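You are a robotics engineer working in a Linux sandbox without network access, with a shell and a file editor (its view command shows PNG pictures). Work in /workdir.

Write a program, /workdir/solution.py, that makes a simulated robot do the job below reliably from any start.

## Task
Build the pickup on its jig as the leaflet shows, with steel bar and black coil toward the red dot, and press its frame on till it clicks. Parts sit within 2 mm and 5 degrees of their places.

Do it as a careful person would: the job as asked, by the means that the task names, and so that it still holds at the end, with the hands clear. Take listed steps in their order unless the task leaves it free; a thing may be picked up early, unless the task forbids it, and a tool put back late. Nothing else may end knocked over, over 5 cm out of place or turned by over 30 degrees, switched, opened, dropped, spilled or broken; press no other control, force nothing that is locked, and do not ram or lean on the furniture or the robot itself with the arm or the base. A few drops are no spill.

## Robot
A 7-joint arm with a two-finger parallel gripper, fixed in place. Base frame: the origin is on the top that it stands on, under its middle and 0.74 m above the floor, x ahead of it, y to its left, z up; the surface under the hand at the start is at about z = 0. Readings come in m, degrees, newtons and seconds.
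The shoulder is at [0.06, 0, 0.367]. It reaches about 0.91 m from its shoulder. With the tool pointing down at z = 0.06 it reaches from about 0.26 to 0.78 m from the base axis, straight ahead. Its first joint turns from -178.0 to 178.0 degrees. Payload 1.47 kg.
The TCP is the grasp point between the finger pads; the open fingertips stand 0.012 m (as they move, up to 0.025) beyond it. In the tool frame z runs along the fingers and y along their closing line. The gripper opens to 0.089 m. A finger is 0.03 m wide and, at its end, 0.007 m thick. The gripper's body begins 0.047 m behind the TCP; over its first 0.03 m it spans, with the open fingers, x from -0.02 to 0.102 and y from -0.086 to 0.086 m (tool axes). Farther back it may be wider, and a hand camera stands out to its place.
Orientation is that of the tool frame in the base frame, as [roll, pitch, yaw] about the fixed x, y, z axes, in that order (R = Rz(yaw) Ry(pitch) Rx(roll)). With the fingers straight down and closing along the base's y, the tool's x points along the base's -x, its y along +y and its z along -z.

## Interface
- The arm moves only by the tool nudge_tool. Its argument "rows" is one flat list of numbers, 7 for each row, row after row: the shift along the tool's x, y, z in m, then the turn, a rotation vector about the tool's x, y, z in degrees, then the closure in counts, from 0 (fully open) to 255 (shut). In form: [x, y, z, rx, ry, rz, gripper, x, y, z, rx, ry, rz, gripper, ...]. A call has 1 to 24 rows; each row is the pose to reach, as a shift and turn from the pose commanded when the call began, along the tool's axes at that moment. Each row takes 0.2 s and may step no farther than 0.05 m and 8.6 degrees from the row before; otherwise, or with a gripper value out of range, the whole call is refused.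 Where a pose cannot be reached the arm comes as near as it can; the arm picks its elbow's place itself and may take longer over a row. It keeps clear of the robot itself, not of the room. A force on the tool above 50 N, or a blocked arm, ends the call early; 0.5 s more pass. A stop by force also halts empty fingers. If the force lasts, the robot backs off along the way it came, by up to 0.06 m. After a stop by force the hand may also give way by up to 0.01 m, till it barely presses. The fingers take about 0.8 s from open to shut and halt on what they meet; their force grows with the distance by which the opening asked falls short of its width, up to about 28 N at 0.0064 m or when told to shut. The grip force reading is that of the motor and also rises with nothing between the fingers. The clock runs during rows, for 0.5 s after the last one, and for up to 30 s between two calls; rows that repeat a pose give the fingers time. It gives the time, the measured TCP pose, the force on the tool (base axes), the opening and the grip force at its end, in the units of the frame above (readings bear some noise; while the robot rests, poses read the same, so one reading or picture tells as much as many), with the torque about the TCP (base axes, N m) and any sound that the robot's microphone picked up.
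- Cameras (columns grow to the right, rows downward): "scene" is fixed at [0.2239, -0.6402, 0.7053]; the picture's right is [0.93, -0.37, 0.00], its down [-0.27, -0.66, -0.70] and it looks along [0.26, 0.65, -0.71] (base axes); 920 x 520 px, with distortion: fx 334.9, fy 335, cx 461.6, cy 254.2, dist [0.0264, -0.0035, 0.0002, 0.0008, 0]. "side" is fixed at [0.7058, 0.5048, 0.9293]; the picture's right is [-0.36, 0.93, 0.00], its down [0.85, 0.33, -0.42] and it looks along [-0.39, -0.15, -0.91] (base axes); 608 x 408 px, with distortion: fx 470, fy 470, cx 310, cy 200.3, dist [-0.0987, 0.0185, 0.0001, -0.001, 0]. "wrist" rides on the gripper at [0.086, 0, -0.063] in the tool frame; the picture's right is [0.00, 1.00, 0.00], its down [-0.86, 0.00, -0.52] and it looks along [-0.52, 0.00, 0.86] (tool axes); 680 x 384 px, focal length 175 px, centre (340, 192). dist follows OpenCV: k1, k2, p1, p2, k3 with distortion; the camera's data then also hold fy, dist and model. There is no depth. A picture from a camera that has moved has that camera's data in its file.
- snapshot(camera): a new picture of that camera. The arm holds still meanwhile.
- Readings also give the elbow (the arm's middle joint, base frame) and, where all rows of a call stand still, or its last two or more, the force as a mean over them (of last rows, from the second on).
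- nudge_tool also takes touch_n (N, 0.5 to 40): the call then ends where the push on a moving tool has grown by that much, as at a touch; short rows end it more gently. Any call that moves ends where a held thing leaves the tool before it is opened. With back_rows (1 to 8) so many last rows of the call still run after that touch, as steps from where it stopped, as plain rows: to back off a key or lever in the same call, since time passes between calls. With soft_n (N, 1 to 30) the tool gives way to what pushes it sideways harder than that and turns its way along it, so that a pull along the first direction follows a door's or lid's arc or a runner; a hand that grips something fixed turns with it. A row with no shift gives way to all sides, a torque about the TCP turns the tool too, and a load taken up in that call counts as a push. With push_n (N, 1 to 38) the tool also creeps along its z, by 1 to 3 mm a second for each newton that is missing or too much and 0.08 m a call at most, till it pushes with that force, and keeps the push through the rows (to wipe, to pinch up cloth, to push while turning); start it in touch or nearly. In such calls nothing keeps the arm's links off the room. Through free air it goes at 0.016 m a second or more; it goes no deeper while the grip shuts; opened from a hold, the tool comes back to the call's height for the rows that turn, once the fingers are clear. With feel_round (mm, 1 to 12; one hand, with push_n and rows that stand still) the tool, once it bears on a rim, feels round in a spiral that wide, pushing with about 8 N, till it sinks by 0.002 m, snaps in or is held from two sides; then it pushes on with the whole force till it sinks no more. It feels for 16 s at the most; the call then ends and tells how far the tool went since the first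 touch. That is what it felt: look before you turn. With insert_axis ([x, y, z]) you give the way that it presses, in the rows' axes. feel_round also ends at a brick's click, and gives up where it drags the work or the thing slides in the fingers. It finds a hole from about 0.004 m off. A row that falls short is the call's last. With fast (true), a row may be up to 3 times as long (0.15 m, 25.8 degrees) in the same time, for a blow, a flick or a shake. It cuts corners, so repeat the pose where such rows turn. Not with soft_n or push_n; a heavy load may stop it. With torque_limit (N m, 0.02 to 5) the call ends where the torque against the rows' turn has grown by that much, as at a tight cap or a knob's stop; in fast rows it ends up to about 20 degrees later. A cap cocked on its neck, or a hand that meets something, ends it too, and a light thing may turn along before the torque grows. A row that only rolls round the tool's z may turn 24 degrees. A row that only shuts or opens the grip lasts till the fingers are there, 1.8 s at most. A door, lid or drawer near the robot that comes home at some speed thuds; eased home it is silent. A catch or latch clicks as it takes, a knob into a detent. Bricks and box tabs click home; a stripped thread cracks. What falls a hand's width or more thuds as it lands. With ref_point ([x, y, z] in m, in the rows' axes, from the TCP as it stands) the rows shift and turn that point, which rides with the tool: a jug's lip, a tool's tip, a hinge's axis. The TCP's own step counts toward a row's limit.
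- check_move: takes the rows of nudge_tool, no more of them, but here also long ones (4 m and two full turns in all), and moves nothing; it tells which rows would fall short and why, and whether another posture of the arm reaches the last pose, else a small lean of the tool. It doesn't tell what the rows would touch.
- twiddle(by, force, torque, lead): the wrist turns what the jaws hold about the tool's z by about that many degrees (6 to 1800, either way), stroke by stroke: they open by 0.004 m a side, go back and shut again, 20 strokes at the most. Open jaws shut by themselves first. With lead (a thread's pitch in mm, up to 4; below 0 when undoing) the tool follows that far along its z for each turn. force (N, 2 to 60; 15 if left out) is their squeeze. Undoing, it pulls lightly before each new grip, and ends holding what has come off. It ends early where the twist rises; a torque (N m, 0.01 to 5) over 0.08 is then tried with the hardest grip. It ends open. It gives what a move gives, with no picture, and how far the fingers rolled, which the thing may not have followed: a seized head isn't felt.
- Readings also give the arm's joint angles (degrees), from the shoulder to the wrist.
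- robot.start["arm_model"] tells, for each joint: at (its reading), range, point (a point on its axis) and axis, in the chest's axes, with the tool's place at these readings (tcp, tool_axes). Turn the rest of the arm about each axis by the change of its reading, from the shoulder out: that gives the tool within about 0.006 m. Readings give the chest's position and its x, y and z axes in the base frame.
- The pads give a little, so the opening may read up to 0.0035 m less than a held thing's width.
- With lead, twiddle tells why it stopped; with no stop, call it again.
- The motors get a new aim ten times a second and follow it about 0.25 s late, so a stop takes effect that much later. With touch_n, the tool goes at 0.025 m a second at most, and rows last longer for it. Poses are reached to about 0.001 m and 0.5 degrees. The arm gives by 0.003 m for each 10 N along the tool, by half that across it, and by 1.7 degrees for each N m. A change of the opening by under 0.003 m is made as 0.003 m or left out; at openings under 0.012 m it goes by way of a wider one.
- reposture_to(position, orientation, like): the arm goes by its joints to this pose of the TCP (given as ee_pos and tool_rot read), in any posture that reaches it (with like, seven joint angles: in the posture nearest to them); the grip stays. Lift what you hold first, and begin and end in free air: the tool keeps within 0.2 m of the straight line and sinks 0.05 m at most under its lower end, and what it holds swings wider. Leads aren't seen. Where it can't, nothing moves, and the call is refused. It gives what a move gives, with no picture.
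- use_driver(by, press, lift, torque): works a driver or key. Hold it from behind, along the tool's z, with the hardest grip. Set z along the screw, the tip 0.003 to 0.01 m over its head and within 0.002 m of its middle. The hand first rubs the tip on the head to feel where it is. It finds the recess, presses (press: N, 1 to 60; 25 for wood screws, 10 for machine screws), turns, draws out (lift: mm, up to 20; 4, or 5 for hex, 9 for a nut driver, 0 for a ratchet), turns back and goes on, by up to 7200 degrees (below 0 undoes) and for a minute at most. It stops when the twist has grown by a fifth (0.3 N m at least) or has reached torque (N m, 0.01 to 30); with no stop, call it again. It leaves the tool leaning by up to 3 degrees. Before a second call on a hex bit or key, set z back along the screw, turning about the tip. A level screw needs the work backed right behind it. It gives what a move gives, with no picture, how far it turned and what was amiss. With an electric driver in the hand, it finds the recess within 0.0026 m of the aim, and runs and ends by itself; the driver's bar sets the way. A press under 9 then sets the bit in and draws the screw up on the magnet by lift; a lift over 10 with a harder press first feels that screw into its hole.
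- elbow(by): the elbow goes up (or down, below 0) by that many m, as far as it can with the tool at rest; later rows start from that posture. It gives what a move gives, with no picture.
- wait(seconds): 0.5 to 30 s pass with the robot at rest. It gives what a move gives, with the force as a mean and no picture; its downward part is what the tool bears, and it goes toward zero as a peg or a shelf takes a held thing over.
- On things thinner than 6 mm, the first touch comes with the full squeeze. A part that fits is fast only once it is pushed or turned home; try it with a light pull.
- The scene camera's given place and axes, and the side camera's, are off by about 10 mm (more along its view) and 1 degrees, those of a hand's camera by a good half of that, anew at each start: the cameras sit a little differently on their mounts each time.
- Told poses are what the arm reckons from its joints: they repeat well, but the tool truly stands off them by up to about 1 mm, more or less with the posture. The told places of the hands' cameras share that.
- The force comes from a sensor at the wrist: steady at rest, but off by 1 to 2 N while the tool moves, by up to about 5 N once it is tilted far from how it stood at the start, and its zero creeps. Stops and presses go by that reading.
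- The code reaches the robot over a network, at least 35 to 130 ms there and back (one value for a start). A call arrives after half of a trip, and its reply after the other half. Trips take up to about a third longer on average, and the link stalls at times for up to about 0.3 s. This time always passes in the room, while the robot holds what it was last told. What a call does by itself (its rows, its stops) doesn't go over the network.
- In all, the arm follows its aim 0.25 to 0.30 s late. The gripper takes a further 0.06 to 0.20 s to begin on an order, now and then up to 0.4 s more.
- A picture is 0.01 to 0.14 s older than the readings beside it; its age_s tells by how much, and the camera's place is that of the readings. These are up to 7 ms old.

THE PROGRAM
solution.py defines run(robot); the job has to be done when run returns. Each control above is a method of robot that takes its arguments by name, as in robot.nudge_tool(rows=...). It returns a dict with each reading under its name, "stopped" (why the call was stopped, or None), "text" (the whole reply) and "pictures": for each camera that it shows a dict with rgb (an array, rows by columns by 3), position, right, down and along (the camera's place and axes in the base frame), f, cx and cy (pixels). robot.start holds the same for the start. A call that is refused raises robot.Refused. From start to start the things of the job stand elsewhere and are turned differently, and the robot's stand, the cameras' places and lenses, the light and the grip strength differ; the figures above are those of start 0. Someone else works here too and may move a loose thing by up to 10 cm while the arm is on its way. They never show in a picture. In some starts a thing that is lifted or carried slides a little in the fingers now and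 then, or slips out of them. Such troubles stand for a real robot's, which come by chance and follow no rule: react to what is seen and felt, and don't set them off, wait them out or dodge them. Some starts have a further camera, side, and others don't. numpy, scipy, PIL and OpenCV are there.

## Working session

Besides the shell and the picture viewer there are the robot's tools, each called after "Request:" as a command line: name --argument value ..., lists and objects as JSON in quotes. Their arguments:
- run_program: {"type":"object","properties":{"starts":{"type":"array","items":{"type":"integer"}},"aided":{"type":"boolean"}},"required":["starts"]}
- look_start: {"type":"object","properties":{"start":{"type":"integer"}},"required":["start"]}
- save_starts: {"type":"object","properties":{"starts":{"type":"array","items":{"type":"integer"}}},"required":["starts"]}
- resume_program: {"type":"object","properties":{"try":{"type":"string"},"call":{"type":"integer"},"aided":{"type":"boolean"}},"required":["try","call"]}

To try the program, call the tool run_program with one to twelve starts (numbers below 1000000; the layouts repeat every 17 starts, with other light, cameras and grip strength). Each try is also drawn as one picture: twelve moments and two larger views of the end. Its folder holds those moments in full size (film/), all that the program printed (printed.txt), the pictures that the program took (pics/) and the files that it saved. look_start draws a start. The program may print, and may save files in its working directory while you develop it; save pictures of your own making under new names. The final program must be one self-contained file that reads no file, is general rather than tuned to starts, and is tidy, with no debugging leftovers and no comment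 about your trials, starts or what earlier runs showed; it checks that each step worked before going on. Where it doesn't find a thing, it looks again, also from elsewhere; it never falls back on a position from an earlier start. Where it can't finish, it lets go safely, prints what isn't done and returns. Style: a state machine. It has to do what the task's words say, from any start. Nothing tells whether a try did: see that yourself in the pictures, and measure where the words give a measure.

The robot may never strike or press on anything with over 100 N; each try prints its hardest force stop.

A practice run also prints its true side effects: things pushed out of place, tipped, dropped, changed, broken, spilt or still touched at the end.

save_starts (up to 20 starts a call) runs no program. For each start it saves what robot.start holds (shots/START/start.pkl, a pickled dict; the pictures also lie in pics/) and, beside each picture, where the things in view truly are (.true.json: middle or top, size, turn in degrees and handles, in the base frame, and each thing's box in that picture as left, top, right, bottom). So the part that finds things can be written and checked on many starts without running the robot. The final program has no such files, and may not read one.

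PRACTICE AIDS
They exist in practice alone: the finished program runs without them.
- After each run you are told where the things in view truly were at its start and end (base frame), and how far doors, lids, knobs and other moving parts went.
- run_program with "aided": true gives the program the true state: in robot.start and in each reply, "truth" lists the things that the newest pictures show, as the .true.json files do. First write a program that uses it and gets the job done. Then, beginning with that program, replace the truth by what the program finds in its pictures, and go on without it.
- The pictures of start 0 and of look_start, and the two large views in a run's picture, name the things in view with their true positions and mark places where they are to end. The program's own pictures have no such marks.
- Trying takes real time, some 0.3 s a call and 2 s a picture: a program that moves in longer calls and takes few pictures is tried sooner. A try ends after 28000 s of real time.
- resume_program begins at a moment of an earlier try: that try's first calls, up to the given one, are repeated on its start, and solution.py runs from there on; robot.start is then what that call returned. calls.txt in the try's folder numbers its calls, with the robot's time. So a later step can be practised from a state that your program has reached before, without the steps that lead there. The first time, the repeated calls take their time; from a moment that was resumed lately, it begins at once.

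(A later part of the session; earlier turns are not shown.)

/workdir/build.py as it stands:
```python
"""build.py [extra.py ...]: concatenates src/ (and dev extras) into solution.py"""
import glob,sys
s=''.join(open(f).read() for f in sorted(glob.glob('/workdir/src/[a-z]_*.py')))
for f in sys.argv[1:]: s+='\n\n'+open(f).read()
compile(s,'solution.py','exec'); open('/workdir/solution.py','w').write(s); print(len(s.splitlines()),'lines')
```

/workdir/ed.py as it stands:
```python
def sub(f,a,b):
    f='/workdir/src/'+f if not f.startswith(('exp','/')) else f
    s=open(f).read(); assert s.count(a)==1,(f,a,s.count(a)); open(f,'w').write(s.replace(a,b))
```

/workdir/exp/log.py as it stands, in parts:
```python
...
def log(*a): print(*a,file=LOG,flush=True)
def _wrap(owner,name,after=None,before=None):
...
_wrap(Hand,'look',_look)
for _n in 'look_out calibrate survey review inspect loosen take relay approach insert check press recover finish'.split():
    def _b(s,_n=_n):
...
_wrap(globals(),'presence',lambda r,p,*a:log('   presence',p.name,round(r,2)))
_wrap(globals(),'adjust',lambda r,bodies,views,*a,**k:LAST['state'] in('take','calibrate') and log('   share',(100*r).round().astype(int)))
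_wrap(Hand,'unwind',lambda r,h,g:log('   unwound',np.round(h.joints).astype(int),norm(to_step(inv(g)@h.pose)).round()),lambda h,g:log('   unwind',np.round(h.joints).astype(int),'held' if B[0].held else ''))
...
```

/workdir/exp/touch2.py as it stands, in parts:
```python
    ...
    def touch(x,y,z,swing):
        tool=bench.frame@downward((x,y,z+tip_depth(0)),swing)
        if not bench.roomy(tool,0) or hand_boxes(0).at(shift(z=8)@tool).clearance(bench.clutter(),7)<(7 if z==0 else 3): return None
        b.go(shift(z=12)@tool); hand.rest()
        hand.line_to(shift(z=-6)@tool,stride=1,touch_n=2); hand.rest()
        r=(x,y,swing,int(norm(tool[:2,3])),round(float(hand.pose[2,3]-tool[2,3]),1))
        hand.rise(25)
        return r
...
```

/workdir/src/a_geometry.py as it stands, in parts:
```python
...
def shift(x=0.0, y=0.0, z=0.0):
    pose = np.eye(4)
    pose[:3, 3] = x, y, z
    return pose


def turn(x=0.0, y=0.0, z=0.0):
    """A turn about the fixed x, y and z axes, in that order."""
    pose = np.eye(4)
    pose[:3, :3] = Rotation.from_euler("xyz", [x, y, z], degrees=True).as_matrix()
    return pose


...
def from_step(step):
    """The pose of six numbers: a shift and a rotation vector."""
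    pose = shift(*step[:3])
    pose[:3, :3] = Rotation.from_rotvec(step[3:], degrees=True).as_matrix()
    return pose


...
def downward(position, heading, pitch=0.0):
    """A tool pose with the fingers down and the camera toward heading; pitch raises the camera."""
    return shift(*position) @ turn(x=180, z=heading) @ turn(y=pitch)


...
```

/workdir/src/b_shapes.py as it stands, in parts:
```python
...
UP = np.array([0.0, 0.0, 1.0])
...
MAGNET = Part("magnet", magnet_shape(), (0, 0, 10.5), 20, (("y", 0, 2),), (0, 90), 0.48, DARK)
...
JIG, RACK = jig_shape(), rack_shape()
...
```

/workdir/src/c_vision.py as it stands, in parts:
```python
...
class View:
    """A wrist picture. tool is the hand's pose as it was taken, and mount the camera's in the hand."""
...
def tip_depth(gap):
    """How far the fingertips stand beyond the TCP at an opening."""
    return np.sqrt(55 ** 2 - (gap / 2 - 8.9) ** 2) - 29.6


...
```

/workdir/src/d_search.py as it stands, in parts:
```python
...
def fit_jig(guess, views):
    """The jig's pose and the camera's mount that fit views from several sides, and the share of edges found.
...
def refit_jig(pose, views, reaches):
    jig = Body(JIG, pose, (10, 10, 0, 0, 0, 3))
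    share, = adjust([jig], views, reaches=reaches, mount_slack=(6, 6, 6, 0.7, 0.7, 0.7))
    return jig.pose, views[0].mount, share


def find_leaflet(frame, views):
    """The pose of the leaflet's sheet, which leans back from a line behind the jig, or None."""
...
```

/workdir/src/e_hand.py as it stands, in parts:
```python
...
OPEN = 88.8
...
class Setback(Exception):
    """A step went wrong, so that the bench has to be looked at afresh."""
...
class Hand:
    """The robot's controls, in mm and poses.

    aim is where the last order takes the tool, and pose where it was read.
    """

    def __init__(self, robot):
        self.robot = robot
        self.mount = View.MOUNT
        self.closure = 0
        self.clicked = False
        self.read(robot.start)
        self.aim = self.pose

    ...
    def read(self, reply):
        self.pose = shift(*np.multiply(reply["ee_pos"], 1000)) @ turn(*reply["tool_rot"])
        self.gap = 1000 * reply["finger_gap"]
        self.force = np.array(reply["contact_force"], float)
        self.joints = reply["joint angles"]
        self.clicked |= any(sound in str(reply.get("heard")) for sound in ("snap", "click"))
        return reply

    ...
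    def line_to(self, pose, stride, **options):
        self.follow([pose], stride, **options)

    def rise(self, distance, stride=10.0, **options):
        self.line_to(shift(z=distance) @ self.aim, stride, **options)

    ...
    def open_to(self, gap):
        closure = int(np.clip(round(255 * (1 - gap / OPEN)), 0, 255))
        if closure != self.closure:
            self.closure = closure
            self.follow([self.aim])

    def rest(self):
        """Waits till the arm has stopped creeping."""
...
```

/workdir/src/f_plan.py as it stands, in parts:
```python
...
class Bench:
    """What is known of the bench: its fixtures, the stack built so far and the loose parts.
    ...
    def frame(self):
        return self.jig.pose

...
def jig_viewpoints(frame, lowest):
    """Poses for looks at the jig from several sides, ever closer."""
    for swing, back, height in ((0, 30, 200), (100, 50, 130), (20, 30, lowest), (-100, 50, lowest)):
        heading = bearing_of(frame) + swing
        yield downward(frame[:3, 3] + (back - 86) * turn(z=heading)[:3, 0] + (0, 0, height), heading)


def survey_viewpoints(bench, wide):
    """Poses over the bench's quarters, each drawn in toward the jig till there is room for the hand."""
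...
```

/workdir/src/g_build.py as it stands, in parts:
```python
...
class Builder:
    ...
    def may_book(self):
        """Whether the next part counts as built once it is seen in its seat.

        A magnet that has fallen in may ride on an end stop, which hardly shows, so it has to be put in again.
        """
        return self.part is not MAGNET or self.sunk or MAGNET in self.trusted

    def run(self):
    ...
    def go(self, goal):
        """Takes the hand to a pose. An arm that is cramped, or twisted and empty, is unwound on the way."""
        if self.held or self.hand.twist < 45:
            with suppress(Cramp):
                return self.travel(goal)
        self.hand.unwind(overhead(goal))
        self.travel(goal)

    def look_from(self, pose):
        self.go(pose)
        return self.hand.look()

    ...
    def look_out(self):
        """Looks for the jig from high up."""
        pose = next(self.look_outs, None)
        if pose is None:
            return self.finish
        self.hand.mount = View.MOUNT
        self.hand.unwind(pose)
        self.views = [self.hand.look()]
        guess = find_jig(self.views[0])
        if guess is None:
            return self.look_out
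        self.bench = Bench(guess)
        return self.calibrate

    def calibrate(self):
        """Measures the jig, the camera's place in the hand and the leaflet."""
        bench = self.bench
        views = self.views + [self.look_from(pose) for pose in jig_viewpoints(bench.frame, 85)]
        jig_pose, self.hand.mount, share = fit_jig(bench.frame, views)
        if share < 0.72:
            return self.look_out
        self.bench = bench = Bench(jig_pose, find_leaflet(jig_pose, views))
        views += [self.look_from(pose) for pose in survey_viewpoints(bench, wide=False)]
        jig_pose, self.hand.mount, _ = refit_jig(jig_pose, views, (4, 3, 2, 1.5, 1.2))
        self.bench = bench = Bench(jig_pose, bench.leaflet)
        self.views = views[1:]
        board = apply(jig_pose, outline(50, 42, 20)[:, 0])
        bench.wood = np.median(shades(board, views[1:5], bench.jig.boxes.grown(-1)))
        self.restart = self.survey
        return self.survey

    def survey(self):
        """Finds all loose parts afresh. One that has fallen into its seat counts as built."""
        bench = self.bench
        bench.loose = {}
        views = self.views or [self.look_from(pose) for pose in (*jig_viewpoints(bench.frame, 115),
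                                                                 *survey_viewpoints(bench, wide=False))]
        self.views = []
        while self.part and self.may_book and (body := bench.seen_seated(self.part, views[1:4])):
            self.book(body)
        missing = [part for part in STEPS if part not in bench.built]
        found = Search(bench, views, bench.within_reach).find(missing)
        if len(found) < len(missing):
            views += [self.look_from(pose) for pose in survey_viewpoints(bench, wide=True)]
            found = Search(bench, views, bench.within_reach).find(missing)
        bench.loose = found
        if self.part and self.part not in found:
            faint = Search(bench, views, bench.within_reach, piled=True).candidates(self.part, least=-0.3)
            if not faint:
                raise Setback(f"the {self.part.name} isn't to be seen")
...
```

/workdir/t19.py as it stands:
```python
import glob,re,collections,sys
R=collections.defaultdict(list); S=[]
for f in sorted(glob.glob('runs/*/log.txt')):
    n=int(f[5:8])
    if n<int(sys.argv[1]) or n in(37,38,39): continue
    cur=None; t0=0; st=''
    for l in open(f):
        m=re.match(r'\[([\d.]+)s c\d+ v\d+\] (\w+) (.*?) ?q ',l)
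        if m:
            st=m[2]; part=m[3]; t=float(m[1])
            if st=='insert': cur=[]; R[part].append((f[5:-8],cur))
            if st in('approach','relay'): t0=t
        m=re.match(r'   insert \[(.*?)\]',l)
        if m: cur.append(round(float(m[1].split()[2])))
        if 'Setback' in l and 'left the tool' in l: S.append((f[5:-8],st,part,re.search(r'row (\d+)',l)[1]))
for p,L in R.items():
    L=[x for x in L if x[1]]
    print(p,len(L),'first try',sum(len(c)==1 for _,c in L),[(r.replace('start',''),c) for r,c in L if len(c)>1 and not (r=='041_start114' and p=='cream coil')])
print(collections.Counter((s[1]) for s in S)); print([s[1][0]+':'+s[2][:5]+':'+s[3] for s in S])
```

```bash
cd /workdir && python3 - <<'E'
from ed import sub
sub('e_hand.py','''    aim is where the last order takes the tool, and pose where it was read.
''','''    aim is where the last order takes the tool, and pose where it was read, with the correction found by touch.
''')
sub('e_hand.py','''        self.mount = View.MOUNT
        self.closure = 0
''','''        self.mount = View.MOUNT
        self.correction = np.eye(4)
        self.closure = 0
''')
sub('e_hand.py','''        self.pose = shift(*np.multiply(reply["ee_pos"], 1000)) @ turn(*reply["tool_rot"])
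''','''        self.pose = self.correction @ shift(*np.multiply(reply["ee_pos"], 1000)) @ turn(*reply["tool_rot"])
''')
sub('g_build.py','''        self.bench = Bench(guess)
        return self.calibrate

    def calibrate(self):
        """Measures the jig, the camera's place in the hand and the leaflet."""
        bench = self.bench
        views = self.views + [self.look_from(pose) for pose in jig_viewpoints(bench.frame, 85)]
        jig_pose, self.hand.mount, share = fit_jig(bench.frame, views)
        if share < 0.72:
            return self.look_out
        self.bench = bench = Bench(jig_pose, find_leaflet(jig_pose, views))
        views += [self.look_from(pose) for pose in survey_viewpoints(bench, wide=False)]
        jig_pose, self.hand.mount, _ = refit_jig(jig_pose, views, (4, 3, 2, 1.5, 1.2))
''','''        self.bench = Bench(guess)
        return self.locate

    def locate(self):
        """Looks at the jig from several sides, and finds the leaflet behind it."""
        self.views += [self.look_from(pose) for pose in jig_viewpoints(self.bench.frame, 85)]
        jig_pose, self.hand.mount, share = fit_jig(self.bench.frame, self.views)
        if share < 0.72:
            return self.look_out
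        self.bench = Bench(jig_pose, find_leaflet(jig_pose, self.views))
        return self.level

    def level(self):
        """Feels for the top of the jig, to correct the height that the arm reads. Its error grows with the reach."""
        hand, top = self.hand, self.bench.frame @ downward((0, 0, JIG.size[2] + tip_depth(0)), 0)
        hand.open_to(0)
        self.go(shift(z=14) @ top)
        hand.rest()
        hand.line_to(shift(z=-7) @ top, stride=1.5, touch_n=2)
        hand.rest()
        error, reach = top[2, 3] - hand.pose[2, 3], self.bench.frame[:3, 3]
        if abs(error) > 5:
            raise Setback("the jig isn't felt where it is seen")
        change = from_step(np.r_[0, 0, 0, np.degrees(error * np.cross(reach, UP) / (reach @ reach))])
        hand.correction = change @ hand.correction
        for view in self.views:
            view.told = change @ view.told
        hand.rest()
        hand.rise(35)
        hand.open_to(OPEN)
        return self.calibrate

    def calibrate(self):
        """Measures the jig and the camera's place in the hand closely, from looks all over the bench."""
        bench = self.bench
        views = self.views + [self.look_from(pose) for pose in survey_viewpoints(bench, wide=False)]
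        jig_pose, self.hand.mount, _ = refit_jig(bench.frame, views, (4, 3, 2, 1.5, 1.2))
''')
sub('g_build.py','''        A magnet that has fallen in may ride on an end stop, which hardly shows, so it has to be put in again.
        """
        return self.part is not MAGNET or self.sunk or MAGNET in self.trusted
''','''        A magnet that has fallen in may ride on an end stop, which hardly shows, so it is put in again while picks last.
        """
        return self.part is not MAGNET or self.sunk or MAGNET in self.trusted or self.picks[MAGNET] > self.PICKS - 5
''')
E
sed -i "s/'look_out calibrate survey/'look_out locate level calibrate survey/; s/in('take','calibrate')/in('take','locate','calibrate')/" exp/log.py
cat >> exp/log.py <<'E'
_wrap(Builder,'level',lambda r,s:log('   level',(s.hand.correction@s.bench.frame)[2,3].round(2),s.hand.force))
E
python3 build.py exp/log.py; awk 'length>120' src/*.py; grep -n "Builder\.\|_wrap(Builder" exp/drop.py | head
```

```text
2033 lines
2:_travel=Builder.travel
17:Builder.travel=_droptravel
18:Builder.SETBACKS=13
```

Request:
run_program --starts '[138,131,126,143,144,145,146,147,148,149,150,151]' --aided false

```text
start 138: the program ran to its end; ended at 1277 s after 939 calls; force stops 0; side effects: none; picture: runs/047_start138/film.png
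truly, at the start (base frame, m): brass baseplate middle [0.495, -0.053, 0.014], turned -2.0 degrees; bar magnet middle [0.585, -0.055, 0.003], turned -11.0 degrees; steel keeper bar middle [0.414, 0.022, 0.003], turned -130.0 degrees; maple spacer middle [0.718, 0.074, 0.003], turned -86.0 degrees; black coil middle [0.58, 0.151, 0.018], turned 104.0 degrees; cream coil middle [0.324, 0.263, 0.006], turned 2.0 degrees; walnut face plate middle [0.62, 0.007, 0.018], turned 0.0 degrees; nickel pickup frame middle [0.316, 0.147, 0.025], turned 119.0 degrees; leaflet middle [0.496, 0.397, 0.133], turned -2.0 degrees
truly, at the end (base frame, m): brass baseplate middle [0.45, 0.097, 0.039], turned 0.0 degrees; bar magnet middle [0.451, 0.098, 0.039], turned 0.0 degrees; maple spacer middle [0.451, 0.107, 0.038], turned 0.0 degrees; black coil middle [0.451, 0.088, 0.049], turned 0.0 degrees; cream coil middle [0.451, 0.107, 0.047], turned 0.0 degrees; walnut face plate middle [0.451, 0.098, 0.054], turned -1.0 degrees; nickel pickup frame middle [0.45, 0.097, 0.046], turned -1.0 degrees; leaflet middle [0.496, 0.397, 0.133], turned -2.0 degrees
1275.2s The pickup is built and its frame has clicked.
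views 124 real 935 cpu 51

start 131: the program ran to its end; ended at 1273 s after 963 calls; force stops 0; side effects: none; picture: runs/047_start131/film.png
truly, at the start (base frame, m): brass baseplate middle [0.404, -0.101, 0.014], turned 61.0 degrees; bar magnet middle [0.444, 0.179, 0.003], turned 71.0 degrees; steel keeper bar middle [0.245, -0.113, 0.003], turned 155.0 degrees; maple spacer middle [0.638, 0.193, 0.003], turned -18.0 degrees; black coil middle [0.62, 0.063, 0.017], turned -173.0 degrees; cream coil middle [0.507, 0.178, 0.006], turned -82.0 degrees; walnut face plate middle [0.57, -0.043, 0.018], turned 0.0 degrees; nickel pickup frame middle [0.239, 0.028, 0.028], turned 13.0 degrees
truly, at the end (base frame, m): brass baseplate middle [0.4, 0.047, 0.039], turned 0.0 degrees; bar magnet middle [0.401, 0.048, 0.039], turned 180.0 degrees; steel keeper bar middle [0.401, 0.038, 0.039], turned 0.0 degrees; maple spacer middle [0.401, 0.057, 0.038], turned 180.0 degrees; black coil middle [0.4, 0.038, 0.049], turned -1.0 degrees; cream coil middle [0.401, 0.057, 0.047], turned -1.0 degrees; walnut face plate middle [0.4, 0.048, 0.054], turned 0.0 degrees; nickel pickup frame middle [0.4, 0.047, 0.046], turned 0.0 degrees; leaflet middle [0.435, 0.338, 0.133], turned 0.0 degrees
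284.4s Setback in 'take': the spacer has been moved
636.9s Setback in 'relay': the fingers aren't holding the cream coil
1082.2s Setback in 'approach': stopped in row 4: the held thing left the tool; the commanded pose is now the measured one
1271.5s The pickup is built and its frame has clicked.
views 136 real 919 cpu 54

start 126: the program ran to its end; ended at 920 s after 708 calls; force stops 0; side effects: none; picture: runs/047_start126/film.png
truly, at the start (base frame, m): brass baseplate middle [0.362, -0.114, 0.014], turned -172.0 degrees; bar magnet middle [0.607, 0.008, 0.003], turned 89.0 degrees; steel keeper bar middle [0.511, 0.236, 0.003], turned 10.0 degrees; maple spacer middle [0.747, 0.154, 0.003], turned 127.0 degrees; black coil middle [0.609, 0.199, 0.01], turned 92.0 degrees; cream coil middle [0.402, 0.192, 0.009], turned 172.0 degrees; walnut face plate middle [0.67, 0.007, 0.018], turned 0.0 degrees; nickel pickup frame middle [0.5, -0.082, 0.012], turned 155.0 degrees; leaflet middle [0.468, 0.39, 0.133], turned 2.0 degrees
truly, at the end (base frame, m): brass baseplate middle [0.5, 0.097, 0.039], turned -180.0 degrees; bar magnet middle [0.5, 0.097, 0.039], turned -180.0 degrees; steel keeper bar middle [0.5, 0.088, 0.039], turned -180.0 degrees; maple spacer middle [0.501, 0.106, 0.038], turned -180.0 degrees; black coil middle [0.501, 0.088, 0.049], turned 0.0 degrees; cream coil middle [0.501, 0.106, 0.047], turned 0.0 degrees; walnut face plate middle [0.501, 0.098, 0.054], turned 0.0 degrees; nickel pickup frame middle [0.5, 0.097, 0.046], turned -180.0 degrees; leaflet middle [0.468, 0.39, 0.133], turned 2.0 degrees
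918.4s The pickup is built and its frame has clicked.
views 93 real 689 cpu 33

start 143: the program ran to its end; ended at 1045 s after 779 calls; force stops 0; side effects: none; picture: runs/047_start143/film.png
truly, at the start (base frame, m): brass baseplate middle [0.362, -0.114, 0.014], turned -172.0 degrees; bar magnet middle [0.607, 0.008, 0.003], turned 89.0 degrees; steel keeper bar middle [0.511, 0.236, 0.003], turned 10.0 degrees; maple spacer middle [0.747, 0.154, 0.003], turned 127.0 degrees; black coil middle [0.609, 0.199, 0.01], turned 92.0 degrees; cream coil middle [0.402, 0.192, 0.009], turned 172.0 degrees; walnut face plate middle [0.67, 0.007, 0.018], turned 0.0 degrees; nickel pickup frame middle [0.5, -0.082, 0.012], turned 155.0 degrees; leaflet middle [0.468, 0.39, 0.133], turned 2.0 degrees; copper wire spool middle [0.07, 0.384, 0.22], turned 0.0 degrees; copper wire spool middle [0.1, 0.372, 0.052], turned 0.0 degrees
truly, at the end (base frame, m): brass baseplate middle [0.5, 0.098, 0.039], turned -180.0 degrees; bar magnet middle [0.501, 0.097, 0.039], turned 0.0 degrees; steel keeper bar middle [0.501, 0.088, 0.039], turned -179.0 degrees; maple spacer middle [0.501, 0.107, 0.038], turned 180.0 degrees; black coil middle [0.501, 0.088, 0.049], turned 0.0 degrees; cream coil middle [0.501, 0.107, 0.047], turned 0.0 degrees; walnut face plate middle [0.501, 0.097, 0.054], turned 0.0 degrees; nickel pickup frame middle [0.5, 0.098, 0.046], turned -180.0 degrees; leaflet middle [0.468, 0.39, 0.133], turned 2.0 degrees
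212.4s Setback in 'relay': stopped in row 7: the held thing left the tool; the commanded pose is now the measured one
1043.1s The pickup is built and its frame has clicked.
views 109 real 771 cpu 43

start 144: the program ran to its end; ended at 874 s after 675 calls; force stops 0; side effects: none; picture: runs/047_start144/film.png
truly, at the start (base frame, m): brass baseplate middle [0.324, -0.07, 0.014], turned 53.0 degrees; bar magnet middle [0.342, 0.066, 0.003], turned -167.0 degrees; steel keeper bar middle [0.393, 0.24, 0.003], turned 12.0 degrees; maple spacer middle [0.487, 0.164, 0.017], turned 165.0 degrees; black coil middle [0.601, 0.01, 0.007], turned 144.0 degrees; cream coil middle [0.264, 0.269, 0.006], turned 10.0 degrees; walnut face plate middle [0.52, 0.057, 0.018], turned 0.0 degrees; nickel pickup frame middle [0.446, 0.021, 0.012], turned -77.0 degrees; leaflet middle [0.356, 0.434, 0.133], turned 3.0 degrees
truly, at the end (base frame, m): brass baseplate middle [0.35, 0.147, 0.039], turned 0.0 degrees; bar magnet middle [0.35, 0.147, 0.039], turned -180.0 degrees; steel keeper bar middle [0.351, 0.138, 0.039], turned 0.0 degrees; maple spacer middle [0.351, 0.156, 0.038], turned 0.0 degrees; black coil middle [0.351, 0.137, 0.049], turned 0.0 degrees; cream coil middle [0.351, 0.156, 0.047], turned 0.0 degrees; walnut face plate middle [0.351, 0.147, 0.054], turned 0.0 degrees; nickel pickup frame middle [0.35, 0.147, 0.046], turned 0.0 degrees; leaflet middle [0.356, 0.434, 0.133], turned 3.0 degrees; copper wire spool middle [-0.05, 0.422, 0.052], turned 0.0 degrees
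871.7s The pickup is built and its frame has clicked.
views 91 real 661 cpu 32

start 145: the program ran to its end; ended at 837 s after 654 calls; force stops 0; side effects: none; picture: runs/047_start145/film.png
truly, at the start (base frame, m): brass baseplate middle [0.262, 0.071, 0.017], turned 167.0 degrees; bar magnet middle [0.362, -0.041, 0.003], turned 159.0 degrees; steel keeper bar middle [0.261, 0.189, 0.003], turned -120.0 degrees; maple spacer middle [0.429, 0.249, 0.003], turned -110.0 degrees; black coil middle [0.344, 0.262, 0.007], turned 61.0 degrees; cream coil middle [0.346, 0.062, 0.006], turned 106.0 degrees; walnut face plate middle [0.52, 0.057, 0.018], turned 0.0 degrees; nickel pickup frame middle [0.46, -0.008, 0.012], turned -24.0 degrees; leaflet middle [0.367, 0.437, 0.133], turned 6.0 degrees
truly, at the end (base frame, m): brass baseplate middle [0.35, 0.148, 0.039], turned -180.0 degrees; bar magnet middle [0.351, 0.148, 0.039], turned 180.0 degrees; steel keeper bar middle [0.351, 0.138, 0.039], turned -180.0 degrees; maple spacer middle [0.351, 0.157, 0.038], turned 0.0 degrees; black coil middle [0.351, 0.138, 0.049], turned 0.0 degrees; cream coil middle [0.351, 0.157, 0.047], turned 0.0 degrees; walnut face plate middle [0.351, 0.148, 0.054], turned 0.0 degrees; nickel pickup frame middle [0.35, 0.148, 0.046], turned 0.0 degrees; leaflet middle [0.367, 0.437, 0.133], turned 6.0 degrees; copper wire spool middle [-0.05, 0.422, 0.052], turned 0.0 degrees
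834.9s The pickup is built and its frame has clicked.
views 85 real 635 cpu 30

start 146: the program ran to its end; ended at 1032 s after 760 calls; force stops 0; side effects: none; picture: runs/047_start146/film.png
truly, at the start (base frame, m): brass baseplate middle [0.254, 0.359, 0.018], turned 119.0 degrees; bar magnet middle [0.582, 0.526, 0.006], turned -17.0 degrees; steel keeper bar middle [0.352, 0.392, 0.003], turned -114.0 degrees; maple spacer middle [0.322, 0.602, 0.003], turned 147.0 degrees; black coil middle [0.27, 0.571, 0.007], turned -106.0 degrees; cream coil middle [0.243, 0.484, 0.006], turned -101.0 degrees; walnut face plate middle [0.504, 0.514, 0.018], turned 45.0 degrees; nickel pickup frame middle [0.407, 0.29, 0.012], turned 84.0 degrees
truly, at the end (base frame, m): brass baseplate middle [0.32, 0.458, 0.039], turned -135.0 degrees; bar magnet middle [0.321, 0.458, 0.039], turned -135.0 degrees; steel keeper bar middle [0.327, 0.452, 0.039], turned -135.0 degrees; maple spacer middle [0.313, 0.465, 0.038], turned -135.0 degrees; black coil middle [0.327, 0.452, 0.049], turned 45.0 degrees; cream coil middle [0.313, 0.465, 0.047], turned 45.0 degrees; walnut face plate middle [0.32, 0.459, 0.054], turned 45.0 degrees; nickel pickup frame middle [0.32, 0.458, 0.046], turned 45.0 degrees; leaflet middle [0.113, 0.649, 0.133], turned 53.0 degrees
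1029.8s The pickup is built and its frame has clicked.
views 99 real 788 cpu 33

start 147: the program ran to its end; ended at 980 s after 770 calls; force stops 0; side effects: none; picture: runs/047_start147/film.png
truly, at the start (base frame, m): brass baseplate middle [0.408, -0.11, 0.014], turned 163.0 degrees; bar magnet middle [0.585, -0.106, 0.003], turned 130.0 degrees; steel keeper bar middle [0.32, 0.21, 0.003], turned 161.0 degrees; maple spacer middle [0.705, -0.085, 0.003], turned -138.0 degrees; black coil middle [0.47, 0.137, 0.007], turned 83.0 degrees; cream coil middle [0.272, -0.137, 0.006], turned 63.0 degrees; walnut face plate middle [0.62, -0.043, 0.018], turned 0.0 degrees; nickel pickup frame middle [0.383, 0.129, 0.012], turned -167.0 degrees; leaflet middle [0.484, 0.355, 0.133], turned 2.0 degrees; copper wire spool middle [0.02, 0.334, 0.22], turned 0.0 degrees; copper wire spool middle [0.05, 0.322, 0.052], turned 0.0 degrees
truly, at the end (base frame, m): brass baseplate middle [0.45, 0.047, 0.039], turned -180.0 degrees; bar magnet middle [0.45, 0.047, 0.039], turned -180.0 degrees; steel keeper bar middle [0.45, 0.038, 0.039], turned -180.0 degrees; maple spacer middle [0.45, 0.057, 0.038], turned 0.0 degrees; black coil middle [0.45, 0.038, 0.049], turned 0.0 degrees; cream coil middle [0.45, 0.057, 0.047], turned 0.0 degrees; walnut face plate middle [0.45, 0.048, 0.054], turned 0.0 degrees; nickel pickup frame middle [0.45, 0.047, 0.046], turned -179.0 degrees; leaflet middle [0.484, 0.355, 0.133], turned 2.0 degrees
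434.6s Setback in 'approach': stopped in row 6: the held thing left the tool; the commanded pose is now the measured one
978.3s The pickup is built and its frame has clicked.
views 105 real 780 cpu 38

start 148: the program ran to its end; ended at 1038 s after 814 calls; force stops 0; side effects: none; picture: runs/047_start148/film.png
truly, at the start (base frame, m): brass baseplate middle [0.404, -0.101, 0.014], turned 61.0 degrees; bar magnet middle [0.444, 0.179, 0.003], turned 71.0 degrees; steel keeper bar middle [0.245, -0.113, 0.003], turned 155.0 degrees; maple spacer middle [0.638, 0.193, 0.003], turned -18.0 degrees; black coil middle [0.62, 0.063, 0.017], turned -173.0 degrees; cream coil middle [0.507, 0.178, 0.006], turned -82.0 degrees; walnut face plate middle [0.57, -0.043, 0.018], turned 0.0 degrees; nickel pickup frame middle [0.239, 0.028, 0.028], turned 13.0 degrees; leaflet middle [0.435, 0.338, 0.133], turned 0.0 degrees; copper wire spool middle [-0.03, 0.334, 0.22], turned 0.0 degrees
truly, at the end (base frame, m): brass baseplate middle [0.4, 0.047, 0.039], turned 0.0 degrees; bar magnet middle [0.4, 0.047, 0.039], turned -180.0 degrees; steel keeper bar middle [0.401, 0.038, 0.039], turned 0.0 degrees; maple spacer middle [0.401, 0.057, 0.038], turned -180.0 degrees; black coil middle [0.401, 0.038, 0.049], turned 0.0 degrees; cream coil middle [0.401, 0.057, 0.047], turned 1.0 degrees; walnut face plate middle [0.4, 0.047, 0.054], turned 1.0 degrees; nickel pickup frame middle [0.4, 0.047, 0.046], turned 0.0 degrees; leaflet middle [0.435, 0.338, 0.133], turned 0.0 degrees; copper wire spool middle [0.0, 0.322, 0.052], turned 0.0 degrees
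379.4s Setback in 'take': the steel bar has been moved
1035.7s The pickup is built and its frame has clicked.
views 112 real 760 cpu 42

start 149: the program ran to its end; ended at 1252 s after 937 calls; force stops 0; side effects: none; picture: runs/047_start149/film.png
truly, at the start (base frame, m): brass baseplate middle [0.175, -0.294, 0.014], turned 100.0 degrees; bar magnet middle [0.511, -0.192, 0.003], turned 49.0 degrees; steel keeper bar middle [0.186, -0.128, 0.015], turned 9.0 degrees; maple spacer middle [0.426, -0.442, 0.009], turned 36.0 degrees; black coil middle [0.537, -0.376, 0.009], turned 32.0 degrees; cream coil middle [0.322, -0.348, 0.006], turned 117.0 degrees; walnut face plate middle [0.408, -0.398, 0.018], turned -45.0 degrees; nickel pickup frame middle [0.381, -0.045, 0.015], turned -165.0 degrees
truly, at the end (base frame, m): brass baseplate middle [0.352, -0.214, 0.039], turned -45.0 degrees; bar magnet middle [0.352, -0.215, 0.039], turned -45.0 degrees; steel keeper bar middle [0.345, -0.222, 0.039], turned 135.0 degrees; maple spacer middle [0.359, -0.208, 0.038], turned 135.0 degrees; black coil middle [0.346, -0.221, 0.049], turned -45.0 degrees; cream coil middle [0.359, -0.208, 0.047], turned -45.0 degrees; walnut face plate middle [0.352, -0.214, 0.054], turned -45.0 degrees; nickel pickup frame middle [0.352, -0.214, 0.046], turned -45.0 degrees; leaflet middle [0.606, -0.044, 0.133], turned -46.0 degrees
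143.3s Setback in 'insert': stopped in row 6: the held thing left the tool; the commanded pose is now the measured one
403.0s Setback in 'approach': stopped in row 8: the held thing left the tool; the commanded pose is now the measured one
1250.7s The pickup is built and its frame has clicked.
views 129 real 900 cpu 54

start 150: the program ran to its end; ended at 872 s after 677 calls; force stops 0; side effects: none; picture: runs/047_start150/film.png
truly, at the start (base frame, m): brass baseplate middle [0.452, -0.112, 0.014], turned 102.0 degrees; bar magnet middle [0.485, 0.301, 0.003], turned 143.0 degrees; steel keeper bar middle [0.475, 0.003, 0.003], turned -130.0 degrees; maple spacer middle [0.721, 0.098, 0.01], turned -120.0 degrees; black coil middle [0.62, 0.132, 0.015], turned 77.0 degrees; cream coil middle [0.375, 0.163, 0.016], turned -166.0 degrees; walnut face plate middle [0.67, 0.057, 0.018], turned 0.0 degrees; nickel pickup frame middle [0.548, 0.0, 0.012], turned 129.0 degrees; leaflet middle [0.466, 0.456, 0.133], turned -2.0 degrees; copper wire spool middle [0.07, 0.434, 0.22], turned 0.0 degrees; copper wire spool middle [0.1, 0.422, 0.052], turned 0.0 degrees
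truly, at the end (base frame, m): brass baseplate middle [0.5, 0.148, 0.039], turned -180.0 degrees; bar magnet middle [0.501, 0.148, 0.039], turned -179.0 degrees; steel keeper bar middle [0.5, 0.138, 0.039], turned 1.0 degrees; maple spacer middle [0.5, 0.157, 0.038], turned 0.0 degrees; black coil middle [0.5, 0.138, 0.049], turned 1.0 degrees; cream coil middle [0.5, 0.157, 0.047], turned 0.0 degrees; walnut face plate middle [0.501, 0.148, 0.054], turned 0.0 degrees; nickel pickup frame middle [0.5, 0.148, 0.046], turned -179.0 degrees; leaflet middle [0.466, 0.456, 0.133], turned -2.0 degrees
869.9s The pickup is built and its frame has clicked.
views 92 real 671 cpu 33

start 151: the program ran to its end; ended at 1103 s after 831 calls; force stops 0; side effects: none; picture: runs/047_start151/film.png
truly, at the start (base frame, m): brass baseplate middle [0.455, -0.183, 0.014], turned -63.0 degrees; bar magnet middle [0.549, 0.003, 0.005], turned -65.0 degrees; steel keeper bar middle [0.386, 0.16, 0.003], turned 2.0 degrees; maple spacer middle [0.523, -0.086, 0.003], turned -89.0 degrees; black coil middle [0.682, 0.021, 0.007], turned 96.0 degrees; cream coil middle [0.275, 0.088, 0.022], turned 149.0 degrees; walnut face plate middle [0.62, -0.043, 0.018], turned 0.0 degrees; nickel pickup frame middle [0.53, 0.134, 0.015], turned -157.0 degrees
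truly, at the end (base frame, m): brass baseplate middle [0.45, 0.048, 0.039], turned 0.0 degrees; bar magnet middle [0.451, 0.048, 0.039], turned -180.0 degrees; steel keeper bar middle [0.451, 0.038, 0.039], turned -180.0 degrees; maple spacer middle [0.451, 0.057, 0.038], turned 0.0 degrees; black coil middle [0.451, 0.039, 0.049], turned 0.0 degrees; cream coil middle [0.451, 0.057, 0.047], turned 0.0 degrees; walnut face plate middle [0.45, 0.048, 0.054], turned 0.0 degrees; nickel pickup frame middle [0.45, 0.048, 0.046], turned -180.0 degrees; leaflet middle [0.412, 0.3, 0.133], turned 4.0 degrees
1101.0s The pickup is built and its frame has clicked.
views 105 real 806 cpu 38
```

```bash
cd /workdir && mkdir -p bak/c10a && cp -r src bak/c10a/
grep -H "   level" runs/047_*/log.txt | cut -c10-60; grep -E "seated\?|plan|in hand|insert \[" runs/047_start138/log.txt | cut -c1-130
for s in 131 148; do echo == $s; grep -v -E "unw" runs/047_start$s/log.txt | grep -B5 -A9 "has been moved" | cut -c1-170; done; python3 t19.py 47 | tail -15
```

```text
start126/log.txt:   level -0.42 [0.1 0.  0. ]
start131/log.txt:   level 0.78 [-0.5 -0.1 -0.2]
start138/log.txt:   level 1.88 [ 0.  -0.2 -0.1]
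start143/log.txt:   level 0.18 [-0.5  0.1  0.1]
start144/log.txt:   level 0.38 [ 0.2 -0.1  0. ]
start145/log.txt:   level 0.38 [ 0.  -0.1  0. ]
start146/log.txt:   level 0.38 [ 0.  -0.1  0.2]
start147/log.txt:   level 0.28 [0. 0. 0.]
start148/log.txt:   level 0.08 [ 0.3  0.1 -0.1]
start149/log.txt:   level 0.48 [0.1 0.1 0.2]
start150/log.txt:   level -0.52 [-0.6 -0.4 -0.3]
start151/log.txt:   level 0.18 [-0.1 -0.2  0.1]
   plan baseplate (True, 42, 4.0, array([  0. ,   0. ,  27.1, 180. ,   0. ,   0. ]), 'tilt', 0)
   in hand 1.12 [0.1 0.3 0.5] [ 0.4 -0.1 -0.3] base [0. 0. 0.]
   insert [-0.3 -0.5 -0.3] [-1.  -0.3  3.9] 42.0
   seated? baseplate True [-0.1  0.1  0.1  0.6  0.2 -0.1]
   plan magnet (True, 10, 4.0, array([  0. ,   0. ,  27.3, 180. ,   0. ,   0. ]), 'tilt', 0)
   in hand 0.94 [-0.1  0.3  0.2] [ 0.5  0.7 -0.1] base [-0.1 -0.3 -0.2]
   insert [1.5 0.7 1.9] [ 0.  -0.4  0.9] 9.9
   in hand 1.04 [-0.  0.  0.] [ 0.  0. -0.] base [-0.1 -0.3 -0.2]
   insert [0.2 1.2 0.5] [-2.  -0.6  5.5] 9.9
   seated? magnet True [ 0.8  0.8  0.9  0.5 -0.1  0.3]
   plan spacer (True, 58, 4.0, array([ -0. ,  12. ,  22.9, 180. ,   0. ,  90. ]), 'tilt', 0)
   in hand 1.12 [ 0.2  0.1 -0.2] [ 0.3 -0.  -0. ] base [-0.1 -0.1 -0.3]
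   insert [ 0.2 -0.   7.3] [-0.4 -0.2  1.8] 57.9
   in hand 1.14 [-0.   0.1 -0.2] [-2.1 -0.1 -0.1] base [-0.1 -0.1 -0.3]
   insert [0.6 0.2 0.5] [-0.1 -0.3  0.8] 57.9
   seated? spacer True [ 0.9 -0.1 -0.8  0.8 -0.6  0.1]
   plan steel bar None
   plan steel bar (True, 58, 4.0, array([ -0. , -12. ,  22.9, 180. ,   0. ,  90. ]), 'tilt', 0)
   plan steel bar (True, 58, 4.0, array([ -0. , -12. ,  22.9, 180. ,   0. ,  90. ]), 'tilt', 0)
   in hand 1.53 [-0.1  0.2  0. ] [-0.  -0.1 -0.1] base [-0.1 -0.1 -0.3]
   insert [ 0.2 -0.3  0. ] [-1.3 -0.2  3.3] 57.9
   seated? steel bar True [ 0.9 -0.8 -0.7 -0.8  0.   0.1]
   plan cream coil (True, 64, 4.0, array([  0. ,   7. ,  22.3, 180. ,   0. , -90. ]), 'tilt', 0)
   in hand 1.33 [0.6 0.3 0.1] [ 1.2 -0.3 -0.2] base [ 0.5 -0.3  0.1]
   insert [0.2 0.2 0.3] [-2.4 -0.5  5.9] 63.6
   seated? cream coil True [ 0.2  0.4 -0.2  0.3  0.2 -0. ]
   plan black coil (array([  25., -135.,    0.,   -0.,    0.,    0.]), np.float64(18.4), 4.5, array([  0. ,   0. ,  26.7, 180. ,  
   plan black coil (True, 64, 4.0, array([ -0. ,  -7.5,  22.3, 180. ,   0. ,  90. ]), 'tilt', 0)
   plan black coil (True, 64, 4.0, array([ -0. ,  -7.5,  22.3, 180. ,   0. ,  90. ]), 'tilt', 0)
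   in hand 1.99 [0.1 0.1 0.5] [-0. -1.  0.] base [ 0.5 -0.3  0.1]
   insert [-0.  -0.1 -0.8] [-0.4 -0.4  2.2] 63.6
   seated? black coil True [ 0.1  0.6 -0.7 -1.7  0.4 -0.2]
   plan face plate (True, 68, 4.0, array([ -0. ,   0. ,  15.3, 180. ,   0. ,  90. ]), 'tilt', 0)
   in hand 1.18 [ 0.2  0.2 -0.4] [-0.9 -0.4  0.4] base [ 0.6  0.1 -0.1]
   insert [0.8 0.4 0.1] [-1.3 -0.2  4.9] 67.5
   seated? face plate True [ 0.6  0.6 -0.2 -0.3 -0.4 -0.6]
   plan frame (array([  25., -135.,    0.,   -0.,    0.,   -0.]), np.float64(42.0), 4.5, array([  0. ,   0. ,  25.4, 180. ,   0. ,
   plan frame (True, 42, 4.0, array([  0. ,   0. ,  36.1, 180. ,   0. ,   0. ]), 'tilt', 0)
   in hand 0.89 [-0.2  0.3  0.1] [-0.2  0.2  0.1] base [ 1.2  0.2 -0.4]
   insert [ 0.  -0.2  2.1] [0.  0.  0.2] 42.0
   seated? frame True [-0.5  0.   1.1  0.2  0.3 -0.1]
== 131
[244.4s c186 v28] inspect spacer q [ 37   4 -22 165   7  12  28]
   examine 0.87 [238.2 145.4   0.5   3.6   0.3 161.5]
   plan spacer (True, 58, 4.0, array([ -0. ,  12. ,  22.9, 180. ,   0. ,  90. ]), 'tilt', 0)
[268.5s c200 v31] take spacer q [  28   48  -14   90   15   44 -113]
   share [70]
!! Setback in 'take': the spacer has been moved
[284.4s c207 v32] recover spacer q [ 43  54 -31  92  36  45 105]
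[288.9s c210 v32] survey spacer q [ 45  46 -35  93  32  51 107]
   presence spacer 0.02
   found spacer:[314, 127, 1, 9, 0, -17] steel bar:[-155, -160, 0, 3, 0, 154] cream coil:[107, 131, 0, -3, -1, -84] black coil:[218, 15, 10, 1, -16, -173] face plate:[170
[349.9s c260 v44] inspect spacer q [  31   27  -40  117   24   45 -114]
   examine 0.86 [314.7 126.4   0.6   2.1  -0.1 162.7]
   plan spacer (True, 58, 4.0, array([ -0. ,  12. ,  22.9, 180. ,   0. ,  90. ]), 'tilt', 0)
[382.4s c275 v47] take spacer q [  7  58  12  71 -13  52 161]
   share [88]
== 148
[349.0s c268 v39] inspect steel bar q [-27  12  23 153 -17  16 -88]
   examine 0.72 [-154.8 -160.4   -0.9   -2.    -0.6  -24.8]
   plan steel bar (array([  50., -135.,    0.,   -0.,    0.,   -0.]), np.float64(7.5), 4.5, array([  5.6,   0. ,  29. , 180. ,  12. ,   0. ]), 'tilt', 12)
[368.8s c281 v42] take steel bar q [-58   3  30 164 -20  30 171]
   share [65]
!! Setback in 'take': the steel bar has been moved
[379.4s c287 v43] recover steel bar q [-46   6  14 167  -9  19   2]
[384.1s c290 v43] survey steel bar q [-44 -10  15 165   3  37  -7]
   presence steel bar -0.59
   found steel bar:[-227, -178, 0, -3, 0, -27] cream coil:[107, 131, 1, -1, -2, -85] black coil:[217, 17, 10, -6, -17, -174] face plate:[170, -90, 17, -2, 0, 0] frame:[-1
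[437.2s c337 v55] inspect steel bar q [  16   23  -24  118   13   42 -106]
   examine 0.59 [-226.9 -178.    -1.5   -4.2   -2.5  -26.3]
   plan steel bar (array([  50., -135.,    0.,   -0.,    0.,    0.]), np.float64(7.5), 4.5, array([ 11.5,   0. ,  30.4, 180. ,  24. ,   0. ]), 'tilt', 24)
[463.4s c354 v58] take steel bar q [ -14    2  -43  167   17   30 -174]
   share [94]
baseplate 12 first try 12 []
magnet 12 first try 8 [('047_126', [2, 0]), ('047_138', [2, 0]), ('047_143', [2, 0]), ('047_147', [2, 0])]
spacer 12 first try 11 [('047_138', [7, 0])]
steel bar 12 first try 12 []
cream coil 12 first try 11 [('047_146', [11, 0])]
black coil 12 first try 11 [('047_146', [9, 0])]
face plate 12 first try 10 [('047_145', [3, 0]), ('047_151', [3, 0])]
frame 12 first try 7 [('047_146', [17, 2]), ('047_147', [21, 2]), ('047_148', [18, 2]), ('047_150', [21, 21, 2]), ('047_151', [19, 2])]
Counter({'approach': 3, 'relay': 1, 'insert': 1})
['a:frame:4', 'r:magne:7', 'a:cream:6', 'i:basep:6', 'a:magne:8']
```

View /workdir/runs/047_start138/film.png

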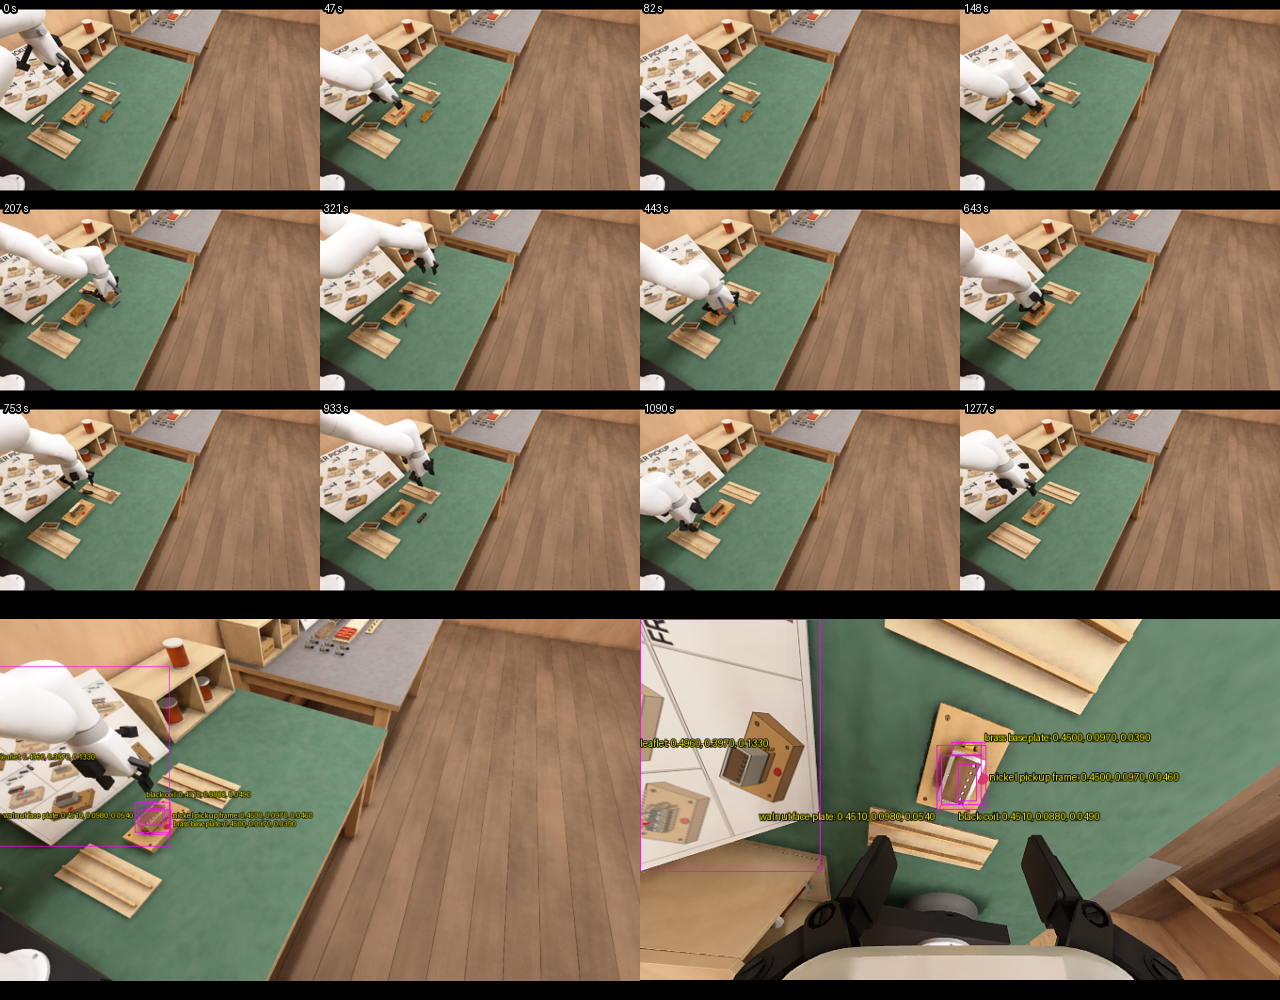

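```bash
cd /workdir && python3 t19.py 42 | head -9 | cut -c1-170; python3 build.py && mkdir -p bak/final2 && cp solution.py bak/final2/ && md5sum solution.py && awk 'length>120' solution.py | wc -l && grep -c -E "pickle|truth|log\(" solution.py; grep -n -E "pickle|truth|log\(" solution.py; sed -n '/def look_out/,/def survey/p' solution.py
```

```text
baseplate 25 first try 25 []
magnet 25 first try 18 [('042_119', [1, 0]), ('042_121', [2, -1]), ('042_129', [2, 0]), ('047_126', [2, 0]), ('047_138', [2, 0]), ('047_143', [2, 0]), ('047_147', [2, 0])
spacer 25 first try 24 [('047_138', [7, 0])]
steel bar 24 first try 22 [('042_121', [4, 4, 16, 15, -1]), ('042_126', [6, 0])]
cream coil 24 first try 23 [('047_146', [11, 0])]
black coil 24 first try 23 [('047_146', [9, 0])]
face plate 24 first try 21 [('042_121', [2, 0]), ('047_145', [3, 0]), ('047_151', [3, 0])]
frame 24 first try 14 [('042_120', [18, 18, 2]), ('042_122', [18, 2]), ('042_123', [19, 2]), ('042_124', [18, 1]), ('042_130', [18, 2]), ('047_146', [17, 2]), ('047_147',
Counter({'approach': 6, 'relay': 5, 'recover': 3, 'insert': 1})
1972 lines
f41def6f28a092730b1683dadb1d00a3  solution.py
0
1
847:        reds = [np.log(colour[:, 0] + 1) for colour in colours if len(colour)]
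    def look_out(self):
        """Looks for the jig from high up."""
        pose = next(self.look_outs, None)
        if pose is None:
            return self.finish
        self.hand.mount = View.MOUNT
        self.hand.unwind(pose)
        self.views = [self.hand.look()]
        guess = find_jig(self.views[0])
        if guess is None:
            return self.look_out
        self.bench = Bench(guess)
        return self.locate

    def locate(self):
        """Looks at the jig from several sides, and finds the leaflet behind it."""
        self.views += [self.look_from(pose) for pose in jig_viewpoints(self.bench.frame, 85)]
        jig_pose, self.hand.mount, share = fit_jig(self.bench.frame, self.views)
        if share < 0.72:
            return self.look_out
        self.bench = Bench(jig_pose, find_leaflet(jig_pose, self.views))
        return self.level

    def level(self):
        """Feels for the top of the jig, to correct the height that the arm reads. Its error grows with the reach."""
        hand, top = self.hand, self.bench.frame @ downward((0, 0, JIG.size[2] + tip_depth(0)), 0)
        hand.open_to(0)
        self.go(shift(z=14) @ top)
        hand.rest()
        hand.line_to(shift(z=-7) @ top, stride=1.5, touch_n=2)
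        hand.rest()
        error, reach = top[2, 3] - hand.pose[2, 3], self.bench.frame[:3, 3]
        if abs(error) > 5:
            raise Setback("the jig isn't felt where it is seen")
        change = from_step(np.r_[0, 0, 0, np.degrees(error * np.cross(reach, UP) / (reach @ reach))])
        hand.correction = change @ hand.correction
        for view in self.views:
            view.told = change @ view.told
        hand.rest()
        hand.rise(35)
        hand.open_to(OPEN)
        return self.calibrate

    def calibrate(self):
        """Measures the jig and the camera's place in the hand closely, from looks all over the bench."""
        bench = self.bench
        views = self.views + [self.look_from(pose) for pose in survey_viewpoints(bench, wide=False)]
        jig_pose, self.hand.mount, _ = refit_jig(bench.frame, views, (4, 3, 2, 1.5, 1.2))
        self.bench = bench = Bench(jig_pose, bench.leaflet)
        self.views = views[1:]
        board = apply(jig_pose, outline(50, 42, 20)[:, 0])
        bench.wood = np.median(shades(board, views[1:5], bench.jig.boxes.grown(-1)))
        self.restart = self.survey
        return self.survey

    def survey(self):
```

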